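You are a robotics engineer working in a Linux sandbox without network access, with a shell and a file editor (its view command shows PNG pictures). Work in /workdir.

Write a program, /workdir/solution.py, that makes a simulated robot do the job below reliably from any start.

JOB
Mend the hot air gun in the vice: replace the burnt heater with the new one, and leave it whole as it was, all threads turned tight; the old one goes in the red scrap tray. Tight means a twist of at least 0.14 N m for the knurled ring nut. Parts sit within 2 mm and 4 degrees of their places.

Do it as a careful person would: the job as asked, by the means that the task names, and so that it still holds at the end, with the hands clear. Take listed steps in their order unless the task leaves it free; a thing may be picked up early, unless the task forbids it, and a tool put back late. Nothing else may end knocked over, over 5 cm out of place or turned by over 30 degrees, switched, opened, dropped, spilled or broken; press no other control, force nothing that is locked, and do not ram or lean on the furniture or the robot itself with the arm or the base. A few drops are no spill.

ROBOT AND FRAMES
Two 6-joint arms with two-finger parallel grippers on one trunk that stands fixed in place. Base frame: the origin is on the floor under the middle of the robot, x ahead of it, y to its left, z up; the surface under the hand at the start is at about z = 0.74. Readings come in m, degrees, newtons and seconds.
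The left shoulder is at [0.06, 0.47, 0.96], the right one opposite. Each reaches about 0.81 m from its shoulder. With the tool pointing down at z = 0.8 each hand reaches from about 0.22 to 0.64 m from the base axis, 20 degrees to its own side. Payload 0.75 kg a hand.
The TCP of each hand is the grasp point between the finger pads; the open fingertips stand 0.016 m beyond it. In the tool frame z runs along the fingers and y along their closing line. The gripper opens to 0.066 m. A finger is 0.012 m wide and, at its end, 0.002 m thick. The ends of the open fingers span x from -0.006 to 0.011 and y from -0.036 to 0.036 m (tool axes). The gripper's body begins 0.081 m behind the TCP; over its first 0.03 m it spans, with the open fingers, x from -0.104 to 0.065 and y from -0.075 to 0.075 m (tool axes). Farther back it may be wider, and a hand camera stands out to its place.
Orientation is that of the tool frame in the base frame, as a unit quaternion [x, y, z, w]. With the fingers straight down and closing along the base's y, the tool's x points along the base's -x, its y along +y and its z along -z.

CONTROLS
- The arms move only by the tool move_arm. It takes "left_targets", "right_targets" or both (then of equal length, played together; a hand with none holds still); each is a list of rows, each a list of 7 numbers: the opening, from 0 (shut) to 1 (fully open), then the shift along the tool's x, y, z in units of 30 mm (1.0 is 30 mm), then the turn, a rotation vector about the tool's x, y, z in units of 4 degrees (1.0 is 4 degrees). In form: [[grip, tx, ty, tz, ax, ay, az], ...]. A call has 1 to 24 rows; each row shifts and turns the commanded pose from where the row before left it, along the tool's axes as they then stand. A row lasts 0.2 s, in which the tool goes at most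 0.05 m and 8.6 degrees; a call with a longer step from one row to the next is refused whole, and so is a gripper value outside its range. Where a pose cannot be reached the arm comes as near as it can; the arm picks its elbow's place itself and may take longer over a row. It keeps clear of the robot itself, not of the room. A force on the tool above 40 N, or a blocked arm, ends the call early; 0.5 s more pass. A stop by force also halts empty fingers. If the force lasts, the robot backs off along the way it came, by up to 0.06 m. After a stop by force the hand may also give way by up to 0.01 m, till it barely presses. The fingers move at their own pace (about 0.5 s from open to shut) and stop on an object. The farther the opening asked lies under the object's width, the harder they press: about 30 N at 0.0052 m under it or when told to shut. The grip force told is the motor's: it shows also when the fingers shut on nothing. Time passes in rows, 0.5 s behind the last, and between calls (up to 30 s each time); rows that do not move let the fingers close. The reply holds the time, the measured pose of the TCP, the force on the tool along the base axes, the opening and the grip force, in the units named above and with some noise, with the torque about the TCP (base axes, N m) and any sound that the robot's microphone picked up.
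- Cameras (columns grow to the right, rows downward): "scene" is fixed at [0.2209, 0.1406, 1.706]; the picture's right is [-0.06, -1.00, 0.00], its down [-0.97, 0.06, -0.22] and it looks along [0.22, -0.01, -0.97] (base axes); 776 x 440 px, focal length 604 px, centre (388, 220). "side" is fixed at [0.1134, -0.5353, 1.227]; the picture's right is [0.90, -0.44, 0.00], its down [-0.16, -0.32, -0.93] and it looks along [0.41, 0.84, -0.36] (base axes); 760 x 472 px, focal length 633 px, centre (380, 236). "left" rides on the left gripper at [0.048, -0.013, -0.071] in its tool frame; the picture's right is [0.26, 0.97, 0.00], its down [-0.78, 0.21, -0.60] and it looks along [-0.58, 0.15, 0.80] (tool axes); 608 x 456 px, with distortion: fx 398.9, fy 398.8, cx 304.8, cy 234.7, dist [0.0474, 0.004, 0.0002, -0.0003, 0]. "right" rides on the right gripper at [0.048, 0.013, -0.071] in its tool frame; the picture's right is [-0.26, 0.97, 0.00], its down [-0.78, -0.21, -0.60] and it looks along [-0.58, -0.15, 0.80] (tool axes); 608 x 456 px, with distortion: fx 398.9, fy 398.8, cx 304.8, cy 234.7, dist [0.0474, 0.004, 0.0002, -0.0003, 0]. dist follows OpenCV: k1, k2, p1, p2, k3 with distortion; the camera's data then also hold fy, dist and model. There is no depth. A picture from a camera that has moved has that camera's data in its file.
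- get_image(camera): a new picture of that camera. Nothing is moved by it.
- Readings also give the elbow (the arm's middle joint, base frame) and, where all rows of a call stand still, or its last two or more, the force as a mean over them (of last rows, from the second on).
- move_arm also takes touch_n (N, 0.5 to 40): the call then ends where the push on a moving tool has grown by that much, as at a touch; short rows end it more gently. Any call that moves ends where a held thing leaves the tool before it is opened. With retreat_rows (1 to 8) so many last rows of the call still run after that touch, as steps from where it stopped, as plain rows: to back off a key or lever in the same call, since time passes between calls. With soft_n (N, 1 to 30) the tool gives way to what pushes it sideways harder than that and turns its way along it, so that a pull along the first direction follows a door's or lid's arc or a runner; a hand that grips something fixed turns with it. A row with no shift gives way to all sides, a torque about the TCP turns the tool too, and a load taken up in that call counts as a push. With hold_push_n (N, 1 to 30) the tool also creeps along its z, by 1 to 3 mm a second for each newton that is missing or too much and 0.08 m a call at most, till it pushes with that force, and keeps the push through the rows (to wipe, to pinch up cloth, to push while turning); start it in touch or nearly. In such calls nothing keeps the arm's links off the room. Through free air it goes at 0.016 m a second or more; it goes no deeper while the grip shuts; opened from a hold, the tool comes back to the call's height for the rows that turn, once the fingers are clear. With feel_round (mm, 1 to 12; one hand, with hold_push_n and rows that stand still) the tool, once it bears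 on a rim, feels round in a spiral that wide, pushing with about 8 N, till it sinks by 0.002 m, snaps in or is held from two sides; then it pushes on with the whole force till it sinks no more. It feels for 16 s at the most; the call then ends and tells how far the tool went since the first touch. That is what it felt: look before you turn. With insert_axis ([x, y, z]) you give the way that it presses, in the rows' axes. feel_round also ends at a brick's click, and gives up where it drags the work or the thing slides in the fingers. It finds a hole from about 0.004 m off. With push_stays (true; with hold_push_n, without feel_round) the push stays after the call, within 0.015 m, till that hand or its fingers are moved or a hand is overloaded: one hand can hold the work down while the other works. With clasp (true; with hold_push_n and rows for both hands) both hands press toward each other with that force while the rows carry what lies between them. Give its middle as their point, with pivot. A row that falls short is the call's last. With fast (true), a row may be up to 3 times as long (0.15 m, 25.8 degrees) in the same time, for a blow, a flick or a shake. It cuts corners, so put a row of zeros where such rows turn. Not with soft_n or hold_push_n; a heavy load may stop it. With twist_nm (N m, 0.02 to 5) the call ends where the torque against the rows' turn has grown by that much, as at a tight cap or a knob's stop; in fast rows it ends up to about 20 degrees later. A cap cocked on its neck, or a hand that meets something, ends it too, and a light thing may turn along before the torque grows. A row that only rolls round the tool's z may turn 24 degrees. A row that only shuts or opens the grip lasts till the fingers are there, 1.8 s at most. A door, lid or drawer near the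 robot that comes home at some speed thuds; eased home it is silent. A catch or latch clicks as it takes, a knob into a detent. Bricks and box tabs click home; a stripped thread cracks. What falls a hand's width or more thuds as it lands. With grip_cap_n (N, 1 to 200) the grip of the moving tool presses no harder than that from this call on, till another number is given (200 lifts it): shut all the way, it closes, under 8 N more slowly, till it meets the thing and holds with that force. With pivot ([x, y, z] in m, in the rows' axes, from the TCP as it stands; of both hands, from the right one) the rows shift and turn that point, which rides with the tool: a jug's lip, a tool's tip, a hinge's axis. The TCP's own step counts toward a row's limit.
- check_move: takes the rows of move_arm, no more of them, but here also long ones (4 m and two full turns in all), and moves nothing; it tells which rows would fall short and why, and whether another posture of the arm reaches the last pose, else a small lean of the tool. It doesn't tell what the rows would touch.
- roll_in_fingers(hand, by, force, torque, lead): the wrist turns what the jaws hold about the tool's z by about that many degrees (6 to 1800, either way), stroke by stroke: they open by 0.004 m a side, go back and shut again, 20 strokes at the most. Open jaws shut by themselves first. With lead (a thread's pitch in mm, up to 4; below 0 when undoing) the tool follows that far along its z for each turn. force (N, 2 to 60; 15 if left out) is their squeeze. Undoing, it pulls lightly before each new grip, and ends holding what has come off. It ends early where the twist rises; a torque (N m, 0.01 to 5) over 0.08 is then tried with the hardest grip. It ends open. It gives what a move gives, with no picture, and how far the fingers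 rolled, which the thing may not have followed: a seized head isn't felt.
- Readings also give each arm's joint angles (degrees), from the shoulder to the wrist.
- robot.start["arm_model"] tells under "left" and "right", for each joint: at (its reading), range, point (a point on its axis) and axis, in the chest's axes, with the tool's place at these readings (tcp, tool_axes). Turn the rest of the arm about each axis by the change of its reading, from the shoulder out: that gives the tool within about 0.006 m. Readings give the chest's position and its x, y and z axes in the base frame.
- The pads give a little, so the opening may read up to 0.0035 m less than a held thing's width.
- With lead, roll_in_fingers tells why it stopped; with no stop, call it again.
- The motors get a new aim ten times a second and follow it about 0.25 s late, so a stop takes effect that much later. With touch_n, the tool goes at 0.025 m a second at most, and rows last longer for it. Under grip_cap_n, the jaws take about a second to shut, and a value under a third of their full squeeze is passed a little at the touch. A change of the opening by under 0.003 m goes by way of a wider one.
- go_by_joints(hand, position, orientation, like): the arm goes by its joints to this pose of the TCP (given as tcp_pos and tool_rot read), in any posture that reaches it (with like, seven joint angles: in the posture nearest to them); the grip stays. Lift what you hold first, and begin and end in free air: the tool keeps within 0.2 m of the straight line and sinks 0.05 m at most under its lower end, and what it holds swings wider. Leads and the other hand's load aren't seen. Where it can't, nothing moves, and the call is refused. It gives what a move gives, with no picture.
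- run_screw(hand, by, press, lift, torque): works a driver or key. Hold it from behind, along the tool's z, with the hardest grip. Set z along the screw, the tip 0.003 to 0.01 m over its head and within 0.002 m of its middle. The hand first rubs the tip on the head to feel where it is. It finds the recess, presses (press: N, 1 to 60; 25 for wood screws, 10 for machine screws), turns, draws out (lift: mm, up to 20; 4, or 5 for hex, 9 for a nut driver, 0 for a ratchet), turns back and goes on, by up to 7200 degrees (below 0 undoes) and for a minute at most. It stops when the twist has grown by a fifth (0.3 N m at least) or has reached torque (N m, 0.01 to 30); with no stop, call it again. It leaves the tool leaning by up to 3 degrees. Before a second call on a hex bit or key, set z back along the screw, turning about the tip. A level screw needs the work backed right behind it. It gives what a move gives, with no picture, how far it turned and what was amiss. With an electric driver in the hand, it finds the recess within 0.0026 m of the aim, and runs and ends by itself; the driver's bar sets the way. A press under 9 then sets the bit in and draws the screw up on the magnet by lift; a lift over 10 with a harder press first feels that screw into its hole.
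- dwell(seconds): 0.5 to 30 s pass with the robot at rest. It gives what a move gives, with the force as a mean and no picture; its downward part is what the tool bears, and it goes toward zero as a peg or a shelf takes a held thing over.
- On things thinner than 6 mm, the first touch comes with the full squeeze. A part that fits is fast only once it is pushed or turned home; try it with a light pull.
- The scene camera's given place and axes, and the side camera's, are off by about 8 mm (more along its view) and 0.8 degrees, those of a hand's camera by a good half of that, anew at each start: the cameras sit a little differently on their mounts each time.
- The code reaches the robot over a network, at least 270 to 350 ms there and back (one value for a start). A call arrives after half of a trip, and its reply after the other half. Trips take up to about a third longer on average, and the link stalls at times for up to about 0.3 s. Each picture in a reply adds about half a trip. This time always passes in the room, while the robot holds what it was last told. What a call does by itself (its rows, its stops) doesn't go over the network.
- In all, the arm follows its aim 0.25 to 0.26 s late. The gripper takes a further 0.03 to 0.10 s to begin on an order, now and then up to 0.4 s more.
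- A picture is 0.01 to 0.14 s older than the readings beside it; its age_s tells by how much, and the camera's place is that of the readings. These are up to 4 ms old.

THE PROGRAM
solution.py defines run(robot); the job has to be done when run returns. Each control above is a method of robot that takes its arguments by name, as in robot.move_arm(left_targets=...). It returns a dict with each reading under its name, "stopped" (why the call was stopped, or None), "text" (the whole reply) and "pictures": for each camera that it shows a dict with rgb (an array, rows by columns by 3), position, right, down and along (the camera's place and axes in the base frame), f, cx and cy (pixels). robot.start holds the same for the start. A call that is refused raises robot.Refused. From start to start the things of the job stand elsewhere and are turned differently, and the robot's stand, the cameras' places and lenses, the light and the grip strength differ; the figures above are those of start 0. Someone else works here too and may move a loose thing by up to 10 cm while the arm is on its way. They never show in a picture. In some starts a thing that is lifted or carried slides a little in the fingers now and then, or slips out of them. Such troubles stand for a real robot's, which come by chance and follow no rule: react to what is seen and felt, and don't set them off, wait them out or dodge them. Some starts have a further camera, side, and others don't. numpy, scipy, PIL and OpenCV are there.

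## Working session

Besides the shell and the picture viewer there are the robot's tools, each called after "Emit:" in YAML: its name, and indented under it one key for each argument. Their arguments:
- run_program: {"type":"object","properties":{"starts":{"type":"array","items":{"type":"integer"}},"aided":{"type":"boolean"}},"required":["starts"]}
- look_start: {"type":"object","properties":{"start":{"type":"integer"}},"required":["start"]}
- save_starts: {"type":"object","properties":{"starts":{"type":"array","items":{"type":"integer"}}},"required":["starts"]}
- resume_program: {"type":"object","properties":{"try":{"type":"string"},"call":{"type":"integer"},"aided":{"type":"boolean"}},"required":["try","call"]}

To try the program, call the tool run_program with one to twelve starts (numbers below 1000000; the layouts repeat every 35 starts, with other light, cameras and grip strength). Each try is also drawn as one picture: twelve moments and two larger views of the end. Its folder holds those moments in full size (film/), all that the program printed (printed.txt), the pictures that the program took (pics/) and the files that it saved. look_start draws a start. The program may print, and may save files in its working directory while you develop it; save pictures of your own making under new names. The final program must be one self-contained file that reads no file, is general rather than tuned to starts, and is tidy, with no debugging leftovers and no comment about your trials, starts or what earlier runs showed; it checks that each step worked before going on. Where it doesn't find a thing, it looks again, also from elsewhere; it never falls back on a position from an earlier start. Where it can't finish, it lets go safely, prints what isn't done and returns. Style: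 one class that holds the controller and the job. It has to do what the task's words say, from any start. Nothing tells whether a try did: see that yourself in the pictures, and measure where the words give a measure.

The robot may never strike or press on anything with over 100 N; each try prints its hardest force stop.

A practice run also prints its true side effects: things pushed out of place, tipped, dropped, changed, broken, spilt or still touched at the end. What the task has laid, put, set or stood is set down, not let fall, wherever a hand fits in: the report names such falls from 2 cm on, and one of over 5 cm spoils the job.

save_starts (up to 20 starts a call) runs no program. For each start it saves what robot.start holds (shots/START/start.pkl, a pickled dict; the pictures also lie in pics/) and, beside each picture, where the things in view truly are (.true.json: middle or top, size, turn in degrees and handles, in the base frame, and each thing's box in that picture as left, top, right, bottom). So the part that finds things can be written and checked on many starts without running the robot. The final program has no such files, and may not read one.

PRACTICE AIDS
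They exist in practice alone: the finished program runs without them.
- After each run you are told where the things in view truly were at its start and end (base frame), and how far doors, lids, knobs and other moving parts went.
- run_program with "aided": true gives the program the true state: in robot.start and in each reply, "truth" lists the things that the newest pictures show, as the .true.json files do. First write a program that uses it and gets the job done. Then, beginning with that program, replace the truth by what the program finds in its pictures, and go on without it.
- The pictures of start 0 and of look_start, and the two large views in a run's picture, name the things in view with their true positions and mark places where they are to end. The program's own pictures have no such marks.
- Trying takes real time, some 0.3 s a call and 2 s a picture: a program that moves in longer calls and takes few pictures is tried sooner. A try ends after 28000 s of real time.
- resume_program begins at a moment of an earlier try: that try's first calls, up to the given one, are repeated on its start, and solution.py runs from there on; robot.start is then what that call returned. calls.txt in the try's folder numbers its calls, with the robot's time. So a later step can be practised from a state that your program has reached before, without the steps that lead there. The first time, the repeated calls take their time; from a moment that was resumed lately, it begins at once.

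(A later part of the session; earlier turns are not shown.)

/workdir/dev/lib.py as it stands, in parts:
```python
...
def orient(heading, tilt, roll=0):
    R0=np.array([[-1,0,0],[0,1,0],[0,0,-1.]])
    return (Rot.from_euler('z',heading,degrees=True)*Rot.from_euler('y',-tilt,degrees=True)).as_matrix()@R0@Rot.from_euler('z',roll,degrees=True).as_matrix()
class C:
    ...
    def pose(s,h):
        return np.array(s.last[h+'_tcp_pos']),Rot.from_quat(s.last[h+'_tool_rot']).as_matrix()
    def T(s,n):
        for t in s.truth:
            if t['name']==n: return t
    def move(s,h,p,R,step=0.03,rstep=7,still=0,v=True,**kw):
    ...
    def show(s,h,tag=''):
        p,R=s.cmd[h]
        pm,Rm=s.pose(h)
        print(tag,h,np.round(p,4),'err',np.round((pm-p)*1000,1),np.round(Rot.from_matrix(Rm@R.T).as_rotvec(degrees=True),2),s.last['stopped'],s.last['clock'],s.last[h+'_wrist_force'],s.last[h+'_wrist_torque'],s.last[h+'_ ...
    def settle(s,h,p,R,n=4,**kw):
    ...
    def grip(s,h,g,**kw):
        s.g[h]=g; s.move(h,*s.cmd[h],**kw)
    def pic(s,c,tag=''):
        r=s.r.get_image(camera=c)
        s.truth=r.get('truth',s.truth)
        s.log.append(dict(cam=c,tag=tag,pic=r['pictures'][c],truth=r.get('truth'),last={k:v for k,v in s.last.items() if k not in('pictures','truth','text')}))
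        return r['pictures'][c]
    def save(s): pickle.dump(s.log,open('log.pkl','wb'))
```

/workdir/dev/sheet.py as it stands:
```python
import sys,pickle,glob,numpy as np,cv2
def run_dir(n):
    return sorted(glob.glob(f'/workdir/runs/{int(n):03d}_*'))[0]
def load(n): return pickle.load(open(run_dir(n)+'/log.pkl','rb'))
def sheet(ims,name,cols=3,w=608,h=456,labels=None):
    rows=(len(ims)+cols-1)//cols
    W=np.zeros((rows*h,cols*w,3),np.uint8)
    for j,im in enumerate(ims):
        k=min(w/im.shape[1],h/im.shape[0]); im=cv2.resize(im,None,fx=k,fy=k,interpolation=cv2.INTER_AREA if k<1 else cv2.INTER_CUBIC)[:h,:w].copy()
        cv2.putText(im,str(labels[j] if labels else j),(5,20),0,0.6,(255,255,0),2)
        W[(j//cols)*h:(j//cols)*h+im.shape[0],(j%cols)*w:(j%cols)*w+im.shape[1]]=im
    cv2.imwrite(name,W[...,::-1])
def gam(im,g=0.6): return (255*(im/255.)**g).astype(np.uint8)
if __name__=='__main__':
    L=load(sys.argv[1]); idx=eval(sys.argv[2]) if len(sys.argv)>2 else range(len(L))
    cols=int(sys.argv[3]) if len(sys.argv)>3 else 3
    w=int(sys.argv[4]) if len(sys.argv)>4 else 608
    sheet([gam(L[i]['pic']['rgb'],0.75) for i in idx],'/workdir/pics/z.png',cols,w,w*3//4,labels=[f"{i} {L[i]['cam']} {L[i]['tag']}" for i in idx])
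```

View /workdir/pics/z.png

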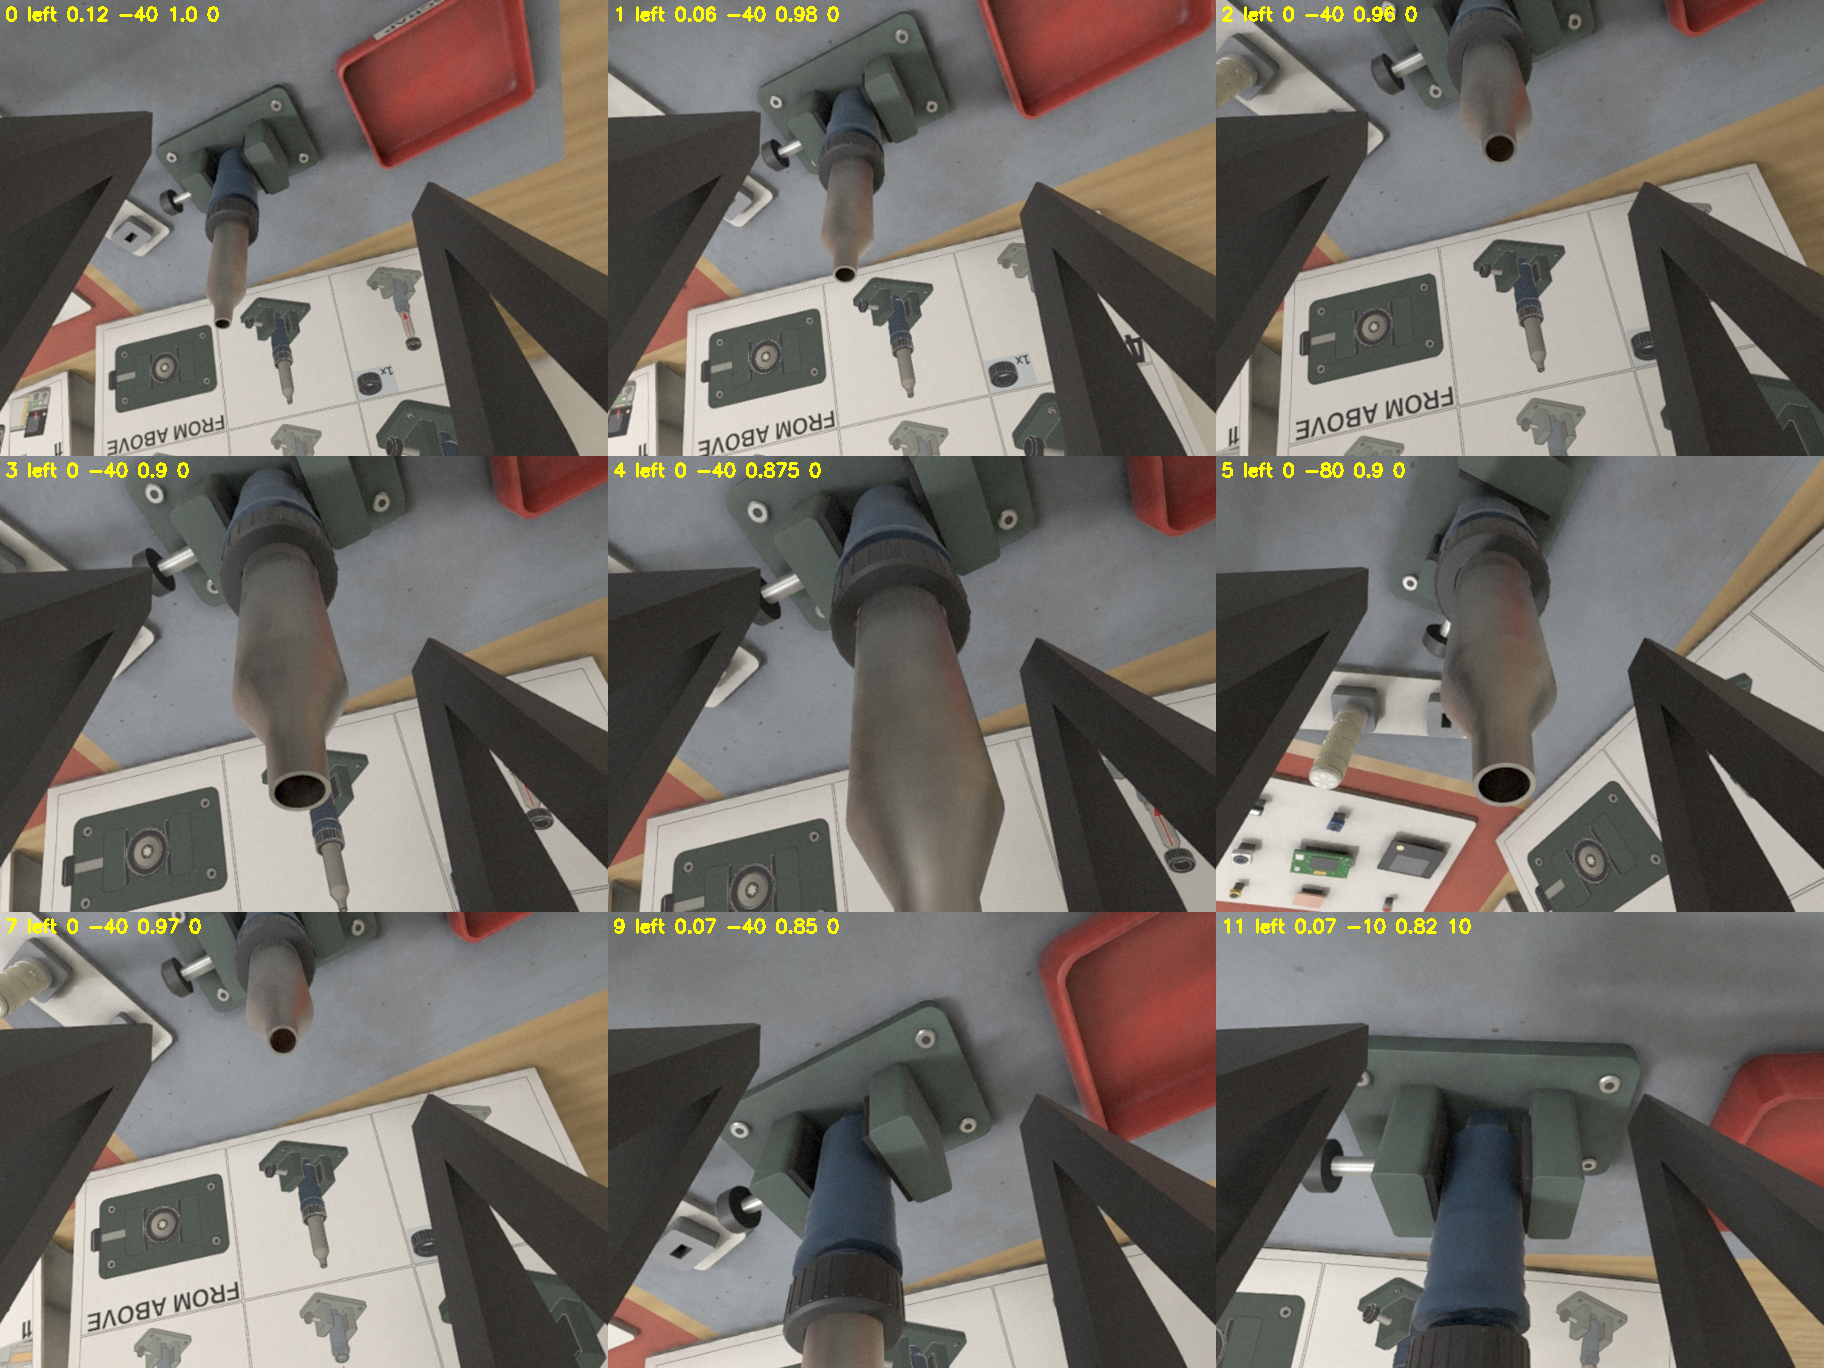

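```bash
cd /workdir; python3 dev/sheet.py 4 "[15,17,18,19,20,21,22,23,24]" 3; head -8 runs/004_start0/printed.txt
```

```text
move right [ 0.25 -0.3   1.05] err [ 1.8  3.8 -1.2] [ 0.11  0.11 -0.11] None 2.5 [4.7, 5.7, 1.5] [0.19, -0.18, -0.04] 0.0659 0.0
settle left [0.3631 0.1821 1.    ] 1 [ 0.1 -0.9  0. ] [-0.29 -0.14 -0.35] [43.6, 12.0, 0.0, 85.9, 0.1, 81.9, 3.2]
settle left [0.409  0.1436 0.98  ] 3 [ 0.8  0.4 -3.8] [0.19 0.18 0.12] [43.0, 24.9, 0.0, 71.0, 0.0, 84.3, 3.1]
settle left [0.455 0.105 0.96 ] 1 [ 0.4 -0.3 -0.1] [ 0.22 -0.08  0.12] [42.8, 40.1, 0.0, 48.3, -0.2, 91.8, 2.9]
settle left [0.455 0.105 0.9  ] 3 [0.  0.5 0.8] [0.08 0.22 0.12] [42.7, 41.0, 0.0, 57.9, 0.1, 81.3, 2.7]
settle left [0.455 0.105 0.875] 3 [-1.8 -1.  -0.1] [0.01 0.36 0.12] [42.9, 42.3, 0.0, 60.7, 0.3, 77.4, 2.9]
settle left [0.455 0.105 0.9  ] 3 [0.2 0.3 1.3] [-0.25  0.06 -0.02] [42.6, 40.9, 0.0, 58.2, 0.2, 80.9, -37.5]
settle left [0.455 0.105 0.9  ] 2 [0.6 0.6 0.5] [ 0.11 -0.23  0.23] [42.7, 40.9, 0.0, 58.2, -0.1, 80.8, 42.9]
```

View /workdir/pics/z.png

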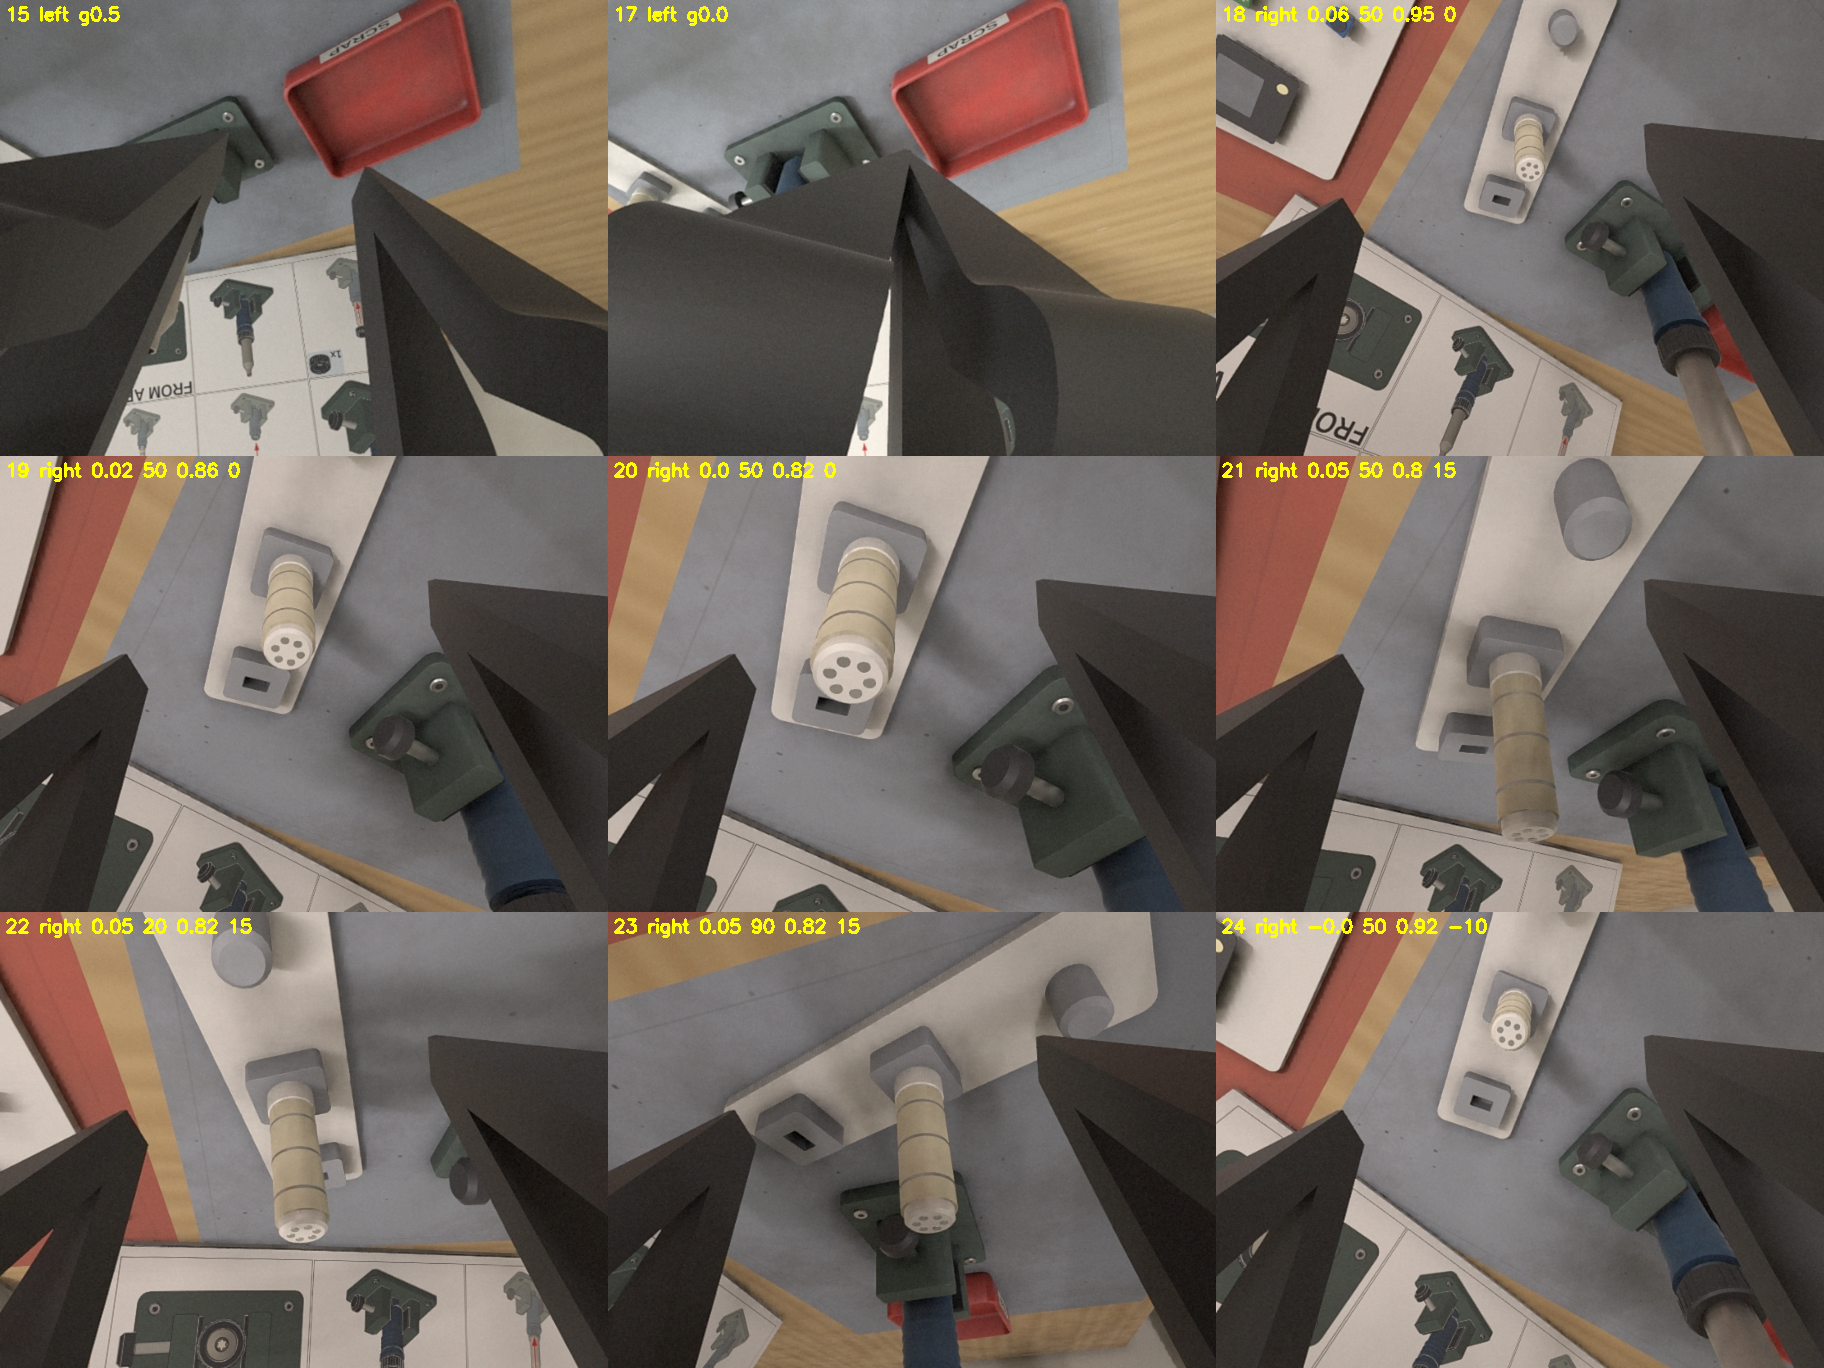

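```bash
cd /workdir; cat > solution.py <<'E'
import sys; sys.path.insert(0,'/workdir/dev')
from lib import *
def run(robot):
    c=C(robot)
    g=np.array(c.T('steel heater tube')['centre']); hp=np.array(c.T('new heater')['centre'])
    c.move('right',[0.25,-0.3,1.05],orient(0,0))
    c.settle('right',[g[0]-0.06,g[1]-0.15,0.88],orient(65,45))
    c.settle('left',[g[0],g[1],0.97],orient(-40,0))
    c.settle('left',[g[0],g[1],0.89],orient(-40,0))
    c.settle('left',[g[0],g[1],0.859],orient(-40,0))
    c.pic('left');c.pic('right')
    c.grip('left',0,grip_cap_n=15)
    c.pic('left');c.pic('right')
    for i in range(5):
        c.last=robot.roll_in_fingers(hand='left',by=-240,force=20,lead=-1.5)
        print([l for l in c.last['text'].split('\n') if not l.startswith(('right','chest'))])
        c.pic('right')
        print(c.T('knurled ring nut'),c.T('steel heater tube'))
        if c.last['left_grasp_force']>3: break
    c.pic('left')
    c.save()
E
```

```text
(no output)
```

Emit:
run_program:
  starts: [0]
  aided: true

```text
start 0: the program ran to its end; ended at 198 s after 28 calls; force stops 0; side effects: hg nut is still touched; picture: runs/005_start0/film.png
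truly, at the start (base frame, m): steel heater tube middle [0.455, 0.105, 0.891], turned -90.0 degrees; new heater middle [0.421, -0.043, 0.782], turned -74.0 degrees; knurled ring nut middle [0.455, 0.105, 0.85], turned -90.0 degrees; scrap top [0.465, 0.275, 0.744], turned -87.0 degrees; earpiece middle [0.373, -0.163, 0.754], turned -95.0 degrees; heater stand middle [0.421, -0.043, 0.753], turned -74.0 degrees; red scrap tray middle [0.465, 0.275, 0.754], turned -87.0 degrees; wide camera middle [0.433, -0.163, 0.755], turned -98.0 degrees; main camera middle [0.373, -0.225, 0.755], turned -84.0 degrees; main board middle [0.433, -0.221, 0.754], turned -87.0 degrees; front camera middle [0.373, -0.283, 0.754], turned -86.0 degrees; small parts board middle [0.445, -0.225, 0.746], turned -90.0 degrees; main board cover middle [0.505, -0.195, 0.752], turned -93.0 degrees; copper shield can middle [0.433, -0.283, 0.752], turned -94.0 degrees; vibration motor middle [0.505, -0.275, 0.754], turned -90.0 degrees
truly, at the end (base frame, m): steel heater tube middle [0.455, 0.104, 0.891], turned -88.0 degrees; new heater middle [0.421, -0.043, 0.782], turned -74.0 degrees; knurled ring nut middle [0.455, 0.105, 0.852], turned 7.0 degrees; scrap top [0.465, 0.275, 0.744], turned -87.0 degrees; heater stand middle [0.421, -0.043, 0.753], turned -74.0 degrees; red scrap tray middle [0.465, 0.275, 0.754], turned -87.0 degrees; main board middle [0.433, -0.221, 0.754], turned -87.0 degrees; main camera middle [0.373, -0.225, 0.755], turned -84.0 degrees; main board cover middle [0.505, -0.195, 0.752], turned -93.0 degrees; small parts board middle [0.445, -0.225, 0.746], turned -90.0 degrees; hot air gun leaflet middle [0.703, 0.036, 0.873], turned -101.0 degrees; copper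 shield can middle [0.433, -0.283, 0.752], turned -94.0 degrees; vibration motor middle [0.505, -0.275, 0.754], turned -90.0 degrees; empty phone frame middle [0.465, -0.45, 0.754], turned -90.0 degrees
05 0.89 ] 1 [-0.2  0.  -0.3] [ 0.11 -0.04  0.12] [42.8, 41.5, 0.0, 59.3, -0.1, 79.3, 2.8]
settle left [0.455 0.105 0.859] 2 [ 0.9 -0.1 -0.1] [ 0.07 -0.15  0.12] [42.7, 43.3, 0.0, 62.0, -0.2, 74.7, 2.8]
move left [0.4519 0.1064 0.852 ] err [ 2.5 -1.5  5.2] [-0.2  -0.54  0.  ] None 25.6 [0.1, -0.2, 7.4] [-0.32, -0.11, -0.04] 0.0349 14.3
['clock: 70.9', 'left_tcp_pos: [0.4556, 0.1062, 0.863]', 'left_tool_rot: [-0.168, 0.986, 0.005, -0.003]', 'left_wrist_force: [5.7, -5.6, 0.6]', 'left_mean force: [4.53, -4.39, 0.8]', 'left_wrist_torque: [0.11, 0.19, -0.01]', 'left_finger_gap: 0.0659', 'left_grasp_force: 0.1', 'left_joint angles: [42.6, 43.3, 0.0, 61.1, 0.0, 76.3, 61.9]', 'left_elbow: [0.2431, 0.3009, 1.137]', 'fingers rolled: -240.0', 'strokes: 4']
{'name': 'knurled ring nut', 'centre': [0.455, 0.105, 0.851], 'size': [0.036, 0.036, 0.015], 'yaw': 155.0, 'tilt': 0, 'foot_top_z': [0.843, 0.858]} {'name': 'steel heater tube', 'centre': [0.455, 0.104, 0.891], 'size': [0.027, 0.027, 0.086], 'yaw': -88.0, 'tilt': 0, 'foot_top_z': [0.848, 0.934]}
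['clock: 145.8', 'left_tcp_pos: [0.4538, 0.1044, 0.8688]', 'left_tool_rot: [0.917, -0.399, -0.014, 0.005]', 'left_wrist_force: [-2.8, 3.6, -0.6]', 'left_mean force: [-3.19, 2.64, -0.98]', 'left_wrist_torque: [-0.03, -0.11, 0.0]', 'left_finger_gap: 0.0659', 'left_grasp_force: 0.0', 'left_joint angles: [42.4, 43.5, 0.0, 59.7, 1.2, 78.0, 175.1]', 'left_elbow: [0.2441, 0.3021, 1.137]', 'fingers rolled: -216.0', 'strokes: 5']
{'name': 'knurled ring nut', 'centre': [0.455, 0.105, 0.852], 'size': [0.036, 0.036, 0.015], 'yaw': 7.0, 'tilt': 0, 'foot_top_z': [0.844, 0.859]} {'name': 'steel heater tube', 'centre': [0.455, 0.104, 0.891], 'size': [0.027, 0.027, 0.086], 'yaw': -88.0, 'tilt': 0, 'foot_top_z': [0.848, 0.934]}
['clock: 197.4', 'left_tcp_pos: [0.4562, 0.1032, 0.8616]', 'left_tool_rot: [0.918, -0.395, -0.016, 0.012]', 'left_wrist_force: [-2.1, 2.1, 4.0]', 'left_wrist_torque: [-0.05, 0.06, -0.11]', 'left_finger_gap: 0.0346', 'left_grasp_force: 17.5', 'left_joint angles: [42.1, 44.5, 0.0, 59.1, 1.9, 77.6, 175.0]', 'left_elbow: [0.2481, 0.2999, 1.1321]', 'fingers rolled: -3.0', 'strokes: 3', 'stopped: the arm has no room for the strokes']
{'name': 'knurled ring nut', 'centre': [0.455, 0.105, 0.852], 'size': [0.036, 0.036, 0.015], 'yaw': 7.0, 'tilt': 0, 'foot_top_z': [0.844, 0.859]} {'name': 'steel heater tube', 'centre': [0.455, 0.104, 0.891], 'size': [0.027, 0.027, 0.086], 'yaw': -88.0, 'tilt': 0, 'foot_top_z': [0.848, 0.934]}
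```

```bash
cd /workdir; cat runs/005*/printed.txt;  python3 dev/sheet.py 5 "range(len(L))" 4 480
```

```text
move right [ 0.25 -0.3   1.05] err [ 1.8  3.8 -1.2] [ 0.11  0.11 -0.11] None 2.5 [4.7, 5.7, 1.5] [0.19, -0.18, -0.04] 0.0659 0.0
settle right [ 0.395 -0.045  0.88 ] 3 [ 0.6  0.8 -0.7] [ 0.11 -0.03  0.26] [47.1, 23.6, 0.0, 105.9, 61.9, 14.5, -74.2]
settle left [0.455 0.105 0.97 ] 3 [-1.5 -0.5 -3.1] [-0.1   0.4   0.12] [42.8, 40.0, 0.0, 47.1, 0.3, 93.2, 2.8]
settle left [0.455 0.105 0.89 ] 1 [-0.2  0.  -0.3] [ 0.11 -0.04  0.12] [42.8, 41.5, 0.0, 59.3, -0.1, 79.3, 2.8]
settle left [0.455 0.105 0.859] 2 [ 0.9 -0.1 -0.1] [ 0.07 -0.15  0.12] [42.7, 43.3, 0.0, 62.0, -0.2, 74.7, 2.8]
move left [0.4519 0.1064 0.852 ] err [ 2.5 -1.5  5.2] [-0.2  -0.54  0.  ] None 25.6 [0.1, -0.2, 7.4] [-0.32, -0.11, -0.04] 0.0349 14.3
['clock: 70.9', 'left_tcp_pos: [0.4556, 0.1062, 0.863]', 'left_tool_rot: [-0.168, 0.986, 0.005, -0.003]', 'left_wrist_force: [5.7, -5.6, 0.6]', 'left_mean force: [4.53, -4.39, 0.8]', 'left_wrist_torque: [0.11, 0.19, -0.01]', 'left_finger_gap: 0.0659', 'left_grasp_force: 0.1', 'left_joint angles: [42.6, 43.3, 0.0, 61.1, 0.0, 76.3, 61.9]', 'left_elbow: [0.2431, 0.3009, 1.137]', 'fingers rolled: -240.0', 'strokes: 4']
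{'name': 'knurled ring nut', 'centre': [0.455, 0.105, 0.851], 'size': [0.036, 0.036, 0.015], 'yaw': 155.0, 'tilt': 0, 'foot_top_z': [0.843, 0.858]} {'name': 'steel heater tube', 'centre': [0.455, 0.104, 0.891], 'size': [0.027, 0.027, 0.086], 'yaw': -88.0, 'tilt': 0, 'foot_top_z': [0.848, 0.934]}
['clock: 145.8', 'left_tcp_pos: [0.4538, 0.1044, 0.8688]', 'left_tool_rot: [0.917, -0.399, -0.014, 0.005]', 'left_wrist_force: [-2.8, 3.6, -0.6]', 'left_mean force: [-3.19, 2.64, -0.98]', 'left_wrist_torque: [-0.03, -0.11, 0.0]', 'left_finger_gap: 0.0659', 'left_grasp_force: 0.0', 'left_joint angles: [42.4, 43.5, 0.0, 59.7, 1.2, 78.0, 175.1]', 'left_elbow: [0.2441, 0.3021, 1.137]', 'fingers rolled: -216.0', 'strokes: 5']
{'name': 'knurled ring nut', 'centre': [0.455, 0.105, 0.852], 'size': [0.036, 0.036, 0.015], 'yaw': 7.0, 'tilt': 0, 'foot_top_z': [0.844, 0.859]} {'name': 'steel heater tube', 'centre': [0.455, 0.104, 0.891], 'size': [0.027, 0.027, 0.086], 'yaw': -88.0, 'tilt': 0, 'foot_top_z': [0.848, 0.934]}
['clock: 197.4', 'left_tcp_pos: [0.4562, 0.1032, 0.8616]', 'left_tool_rot: [0.918, -0.395, -0.016, 0.012]', 'left_wrist_force: [-2.1, 2.1, 4.0]', 'left_wrist_torque: [-0.05, 0.06, -0.11]', 'left_finger_gap: 0.0346', 'left_grasp_force: 17.5', 'left_joint angles: [42.1, 44.5, 0.0, 59.1, 1.9, 77.6, 175.0]', 'left_elbow: [0.2481, 0.2999, 1.1321]', 'fingers rolled: -3.0', 'strokes: 3', 'stopped: the arm has no room for the strokes']
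{'name': 'knurled ring nut', 'centre': [0.455, 0.105, 0.852], 'size': [0.036, 0.036, 0.015], 'yaw': 7.0, 'tilt': 0, 'foot_top_z': [0.844, 0.859]} {'name': 'steel heater tube', 'centre': [0.455, 0.104, 0.891], 'size': [0.027, 0.027, 0.086], 'yaw': -88.0, 'tilt': 0, 'foot_top_z': [0.848, 0.934]}
```

View /workdir/pics/z.png

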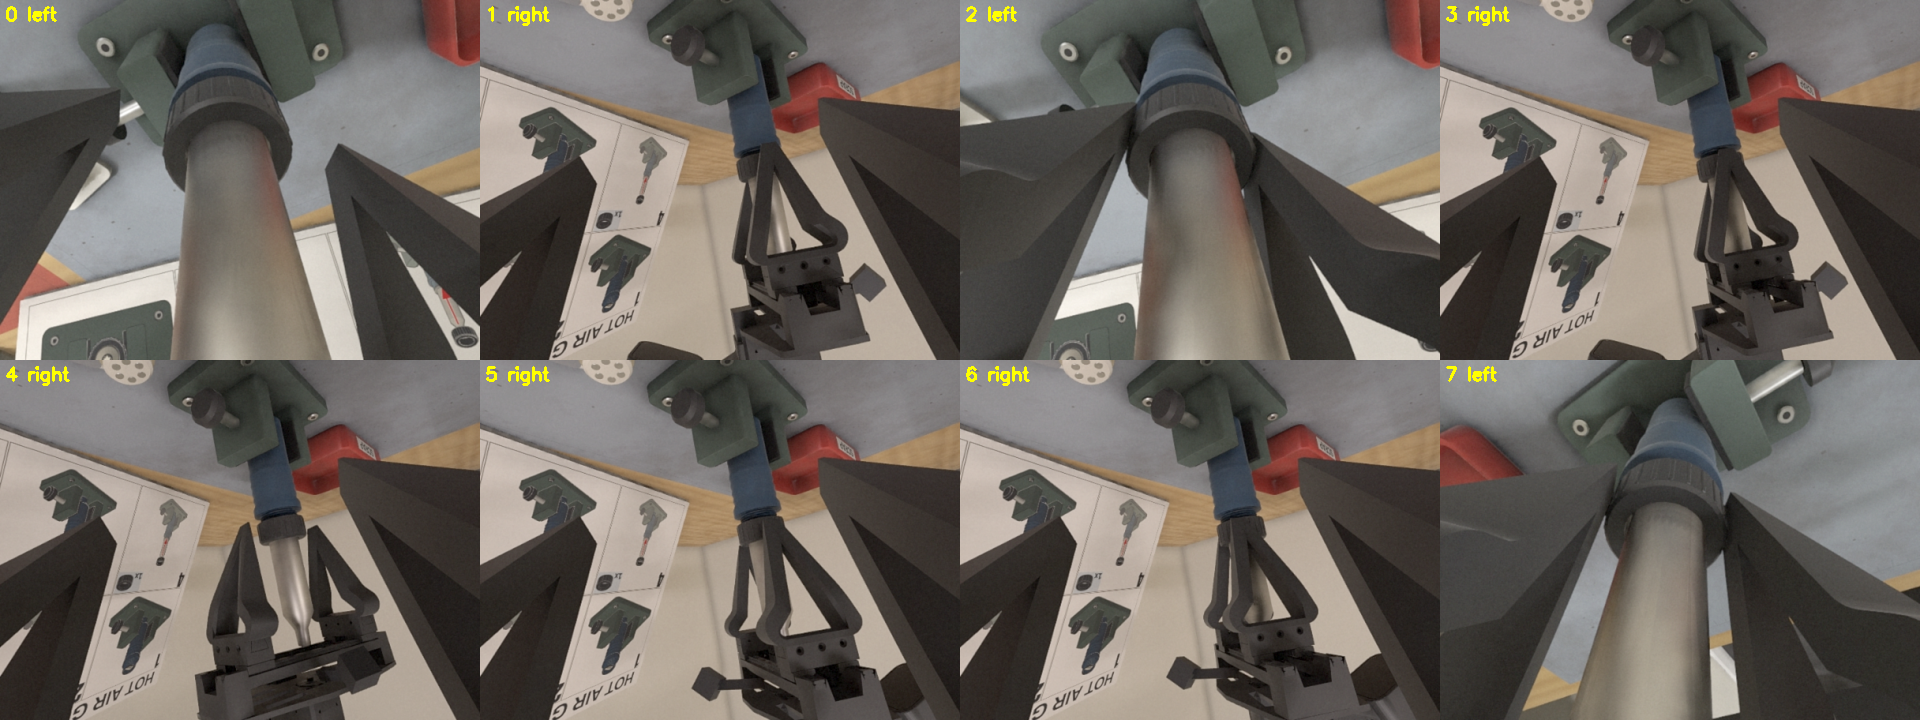

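```bash
cd /workdir; cat runs/005*/calls.txt | tr '\n' ';'; cat > solution.py <<'E'
import sys; sys.path.insert(0,'/workdir/dev')
from lib import *
def run(robot):
    c=C(robot)
    print([l for l in c.last['text'].split('\n') if not l.startswith(('right','chest'))])
    g=np.array([0.455,0.105,0.859])
    p=np.array([0.4519,0.1064,0.852]); R=orient(-40,0)
    c.cmd['left']=(p,R)
    def roll(a,dz=0,**kw):
        n=int(np.ceil(abs(a)/20))
        rows=[[c.g['left'],0,0,-dz/n/0.03,0,0,a/n/4]]*n
        c.last=robot.move_arm(left_targets=rows,**kw)
        p,R=c.cmd['left']; c.cmd['left']=(p-R[:,2]*dz,R@Rot.from_euler('z',a,degrees=True).as_matrix())
        c.show('left',f'roll {a}'); print(c.last['left_joint angles'])
    c.grip('left',0.7)
    roll(80,0.006)
    for i in range(7):
        c.grip('left',0,grip_cap_n=25)
        roll(-160,0.0007)
        c.pic('right')
        print(c.T('knurled ring nut'),c.T('steel heater tube'))
        p,R=c.cmd['left']
        c.move('left',p+[0,0,0.02],R,step=0.01)
        print(c.pose('left')[0])
        if c.pose('left')[0][2]>0.873: break
        c.move('left',p,R,step=0.01)
        c.grip('left',0.7)
        roll(160)
    c.pic('right');c.pic('left')
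    print(c.T('knurled ring nut'),c.T('steel heater tube'))
    c.save()
E
```

```text
1 2.5 s move_arm;2 5.7 s move_arm;3 6.8 s move_arm;4 7.8 s move_arm;5 8.8 s move_arm;6 9.8 s move_arm;7 12.5 s move_arm;8 13.5 s move_arm;9 14.5 s move_arm;10 15.5 s move_arm;11 16.7 s move_arm;12 18.3 s move_arm;13 19.3 s move_arm;14 20.4 s move_arm;15 21.4 s move_arm;16 22.4 s move_arm;17 22.7 s get_image;18 23.2 s get_image;19 25.6 s move_arm;20 25.9 s get_image;21 26.4 s get_image;22 70.9 s roll_in_fingers;23 71.2 s get_image;24 145.8 s roll_in_fingers;25 146.1 s get_image;26 197.4 s roll_in_fingers;27 197.7 s get_image;28 198.2 s get_image;
```

Emit:
resume_program:
  try: "005_start0"
  call: 19
  aided: true

```text
start 0: the program ran to its end; ended at 106 s after 53 calls; force stops 0; side effects: none; picture: runs/006_start0/film.png
truly, at the start (base frame, m): steel heater tube middle [0.455, 0.105, 0.891], turned -90.0 degrees; new heater middle [0.421, -0.043, 0.782], turned -74.0 degrees; knurled ring nut middle [0.455, 0.105, 0.85], turned -90.0 degrees; scrap top [0.465, 0.275, 0.744], turned -87.0 degrees; earpiece middle [0.373, -0.163, 0.754], turned -95.0 degrees; heater stand middle [0.421, -0.043, 0.753], turned -74.0 degrees; red scrap tray middle [0.465, 0.275, 0.754], turned -87.0 degrees; wide camera middle [0.433, -0.163, 0.755], turned -98.0 degrees; main camera middle [0.373, -0.225, 0.755], turned -84.0 degrees; main board middle [0.433, -0.221, 0.754], turned -87.0 degrees; front camera middle [0.373, -0.283, 0.754], turned -86.0 degrees; small parts board middle [0.445, -0.225, 0.746], turned -90.0 degrees; main board cover middle [0.505, -0.195, 0.752], turned -93.0 degrees; copper shield can middle [0.433, -0.283, 0.752], turned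 -94.0 degrees; vibration motor middle [0.505, -0.275, 0.754], turned -90.0 degrees
truly, at the end (base frame, m): steel heater tube middle [0.455, 0.105, 0.891], turned 36.0 degrees; new heater middle [0.421, -0.043, 0.782], turned -74.0 degrees; knurled ring nut middle [0.455, 0.105, 0.854], turned -108.0 degrees; scrap top [0.465, 0.275, 0.744], turned -87.0 degrees; heater stand middle [0.421, -0.043, 0.753], turned -74.0 degrees; red scrap tray middle [0.465, 0.275, 0.754], turned -87.0 degrees; main board middle [0.433, -0.221, 0.754], turned -87.0 degrees; main camera middle [0.373, -0.225, 0.755], turned -84.0 degrees; main board cover middle [0.505, -0.195, 0.752], turned -93.0 degrees; small parts board middle [0.445, -0.225, 0.746], turned -90.0 degrees; hot air gun leaflet middle [0.703, 0.036, 0.873], turned -101.0 degrees; copper shield can middle [0.433, -0.283, 0.752], turned -94.0 degrees; vibration motor middle [0.505, -0.275, 0.754], turned -90.0 degrees; empty phone frame middle [0.465, -0.45, 0.754], turned -90.0 degrees
2 [0.4, -2.2, -0.8] [0.21, 0.25, -0.04] 0.0346 22.4
[42.9, 43.0, 0.0, 62.1, 0.6, 75.6, 81.4]
{'name': 'knurled ring nut', 'centre': [0.455, 0.105, 0.853], 'size': [0.036, 0.036, 0.015], 'yaw': 93.0, 'tilt': 0, 'foot_top_z': [0.846, 0.861]} {'name': 'steel heater tube', 'centre': [0.455, 0.105, 0.891], 'size': [0.027, 0.027, 0.086], 'yaw': 36.0, 'tilt': 0, 'foot_top_z': [0.848, 0.934]}
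move left [0.4519 0.1064 0.8822] err [ -1.9  -2.8 -18.1] [ 0.36  1.35 -0.48] None 89.0 [-2.3, 0.4, -23.1] [-0.68, -0.36, -0.03] 0.0342 21.9
[0.45   0.1036 0.8641]
move left [0.4519 0.1064 0.8622] err [-0.7 -2.8  1.3] [ 0.05  0.87 -0.38] None 90.5 [5.7, -8.6, 9.2] [0.17, 0.23, -0.01] 0.0339 21.3
move left [0.4519 0.1064 0.8622] err [ 0.2 -0.6  0.1] [ 0.2   0.8  -0.27] None 91.7 [3.2, -3.1, 1.4] [0.07, 0.16, 0.01] 0.0461 0.0
roll 160 left [0.4519 0.1064 0.8622] err [ 0.9  0.8 -0.2] [0.52 0.7  0.16] None 94.3 [-2.8, 3.0, 1.0] [-0.01, 0.01, 0.04] 0.0461 0.0
[42.7, 42.9, 0.0, 62.0, 0.0, 75.9, -77.2]
move left [0.4519 0.1064 0.8622] err [ 1.4  0.2 -0.2] [0.38 0.48 0.  ] None 95.8 [-0.8, 0.4, -0.1] [0.01, 0.24, -0.03] 0.0349 23.0
roll -160 left [0.4519 0.1064 0.8629] err [ 0.2 -1.2 -1.1] [ 0.27  0.59 -1.1 ] None 98.2 [0.9, -2.0, -0.3] [0.14, 0.23, -0.06] 0.0349 22.9
[42.8, 42.9, 0.0, 62.0, 0.3, 75.6, 81.6]
{'name': 'knurled ring nut', 'centre': [0.455, 0.105, 0.854], 'size': [0.036, 0.036, 0.015], 'yaw': -109.0, 'tilt': 0, 'foot_top_z': [0.847, 0.862]} {'name': 'steel heater tube', 'centre': [0.455, 0.105, 0.891], 'size': [0.027, 0.027, 0.086], 'yaw': 36.0, 'tilt': 0, 'foot_top_z': [0.848, 0.934]}
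move left [0.4519 0.1064 0.8829] err [ -0.1  -1.3 -18.4] [ 0.59  1.07 -0.48] None 100.1 [-1.6, 0.2, -22.4] [-0.55, -0.46, -0.08] 0.0349 23.4
[0.4518 0.1051 0.8645]
move left [0.4519 0.1064 0.8629] err [ 0.5 -1.5  1.1] [ 0.45  0.77 -0.48] None 101.5 [6.6, -7.2, 8.3] [0.15, 0.2, -0.02] 0.0349 23.1
move left [0.4519 0.1064 0.8629] err [ 0.7 -1.2  0.8] [ 0.49  0.67 -0.23] None 102.7 [2.1, -2.9, 0.7] [0.05, 0.13, 0.0] 0.0458 0.0
roll 160 left [0.4519 0.1064 0.8629] err [ 0.3  0.  -2. ] [0.47 0.8  0.26] None 105.2 [-2.0, 0.9, 0.2] [0.05, -0.04, -0.02] 0.0458 0.0
[42.7, 43.0, 0.0, 62.0, 0.2, 75.9, -77.1]
{'name': 'knurled ring nut', 'centre': [0.455, 0.105, 0.854], 'size': [0.036, 0.036, 0.015], 'yaw': -108.0, 'tilt': 0, 'foot_top_z': [0.847, 0.862]} {'name': 'steel heater tube', 'centre': [0.455, 0.105, 0.891], 'size': [0.027, 0.027, 0.086], 'yaw': 36.0, 'tilt': 0, 'foot_top_z': [0.848, 0.934]}
```

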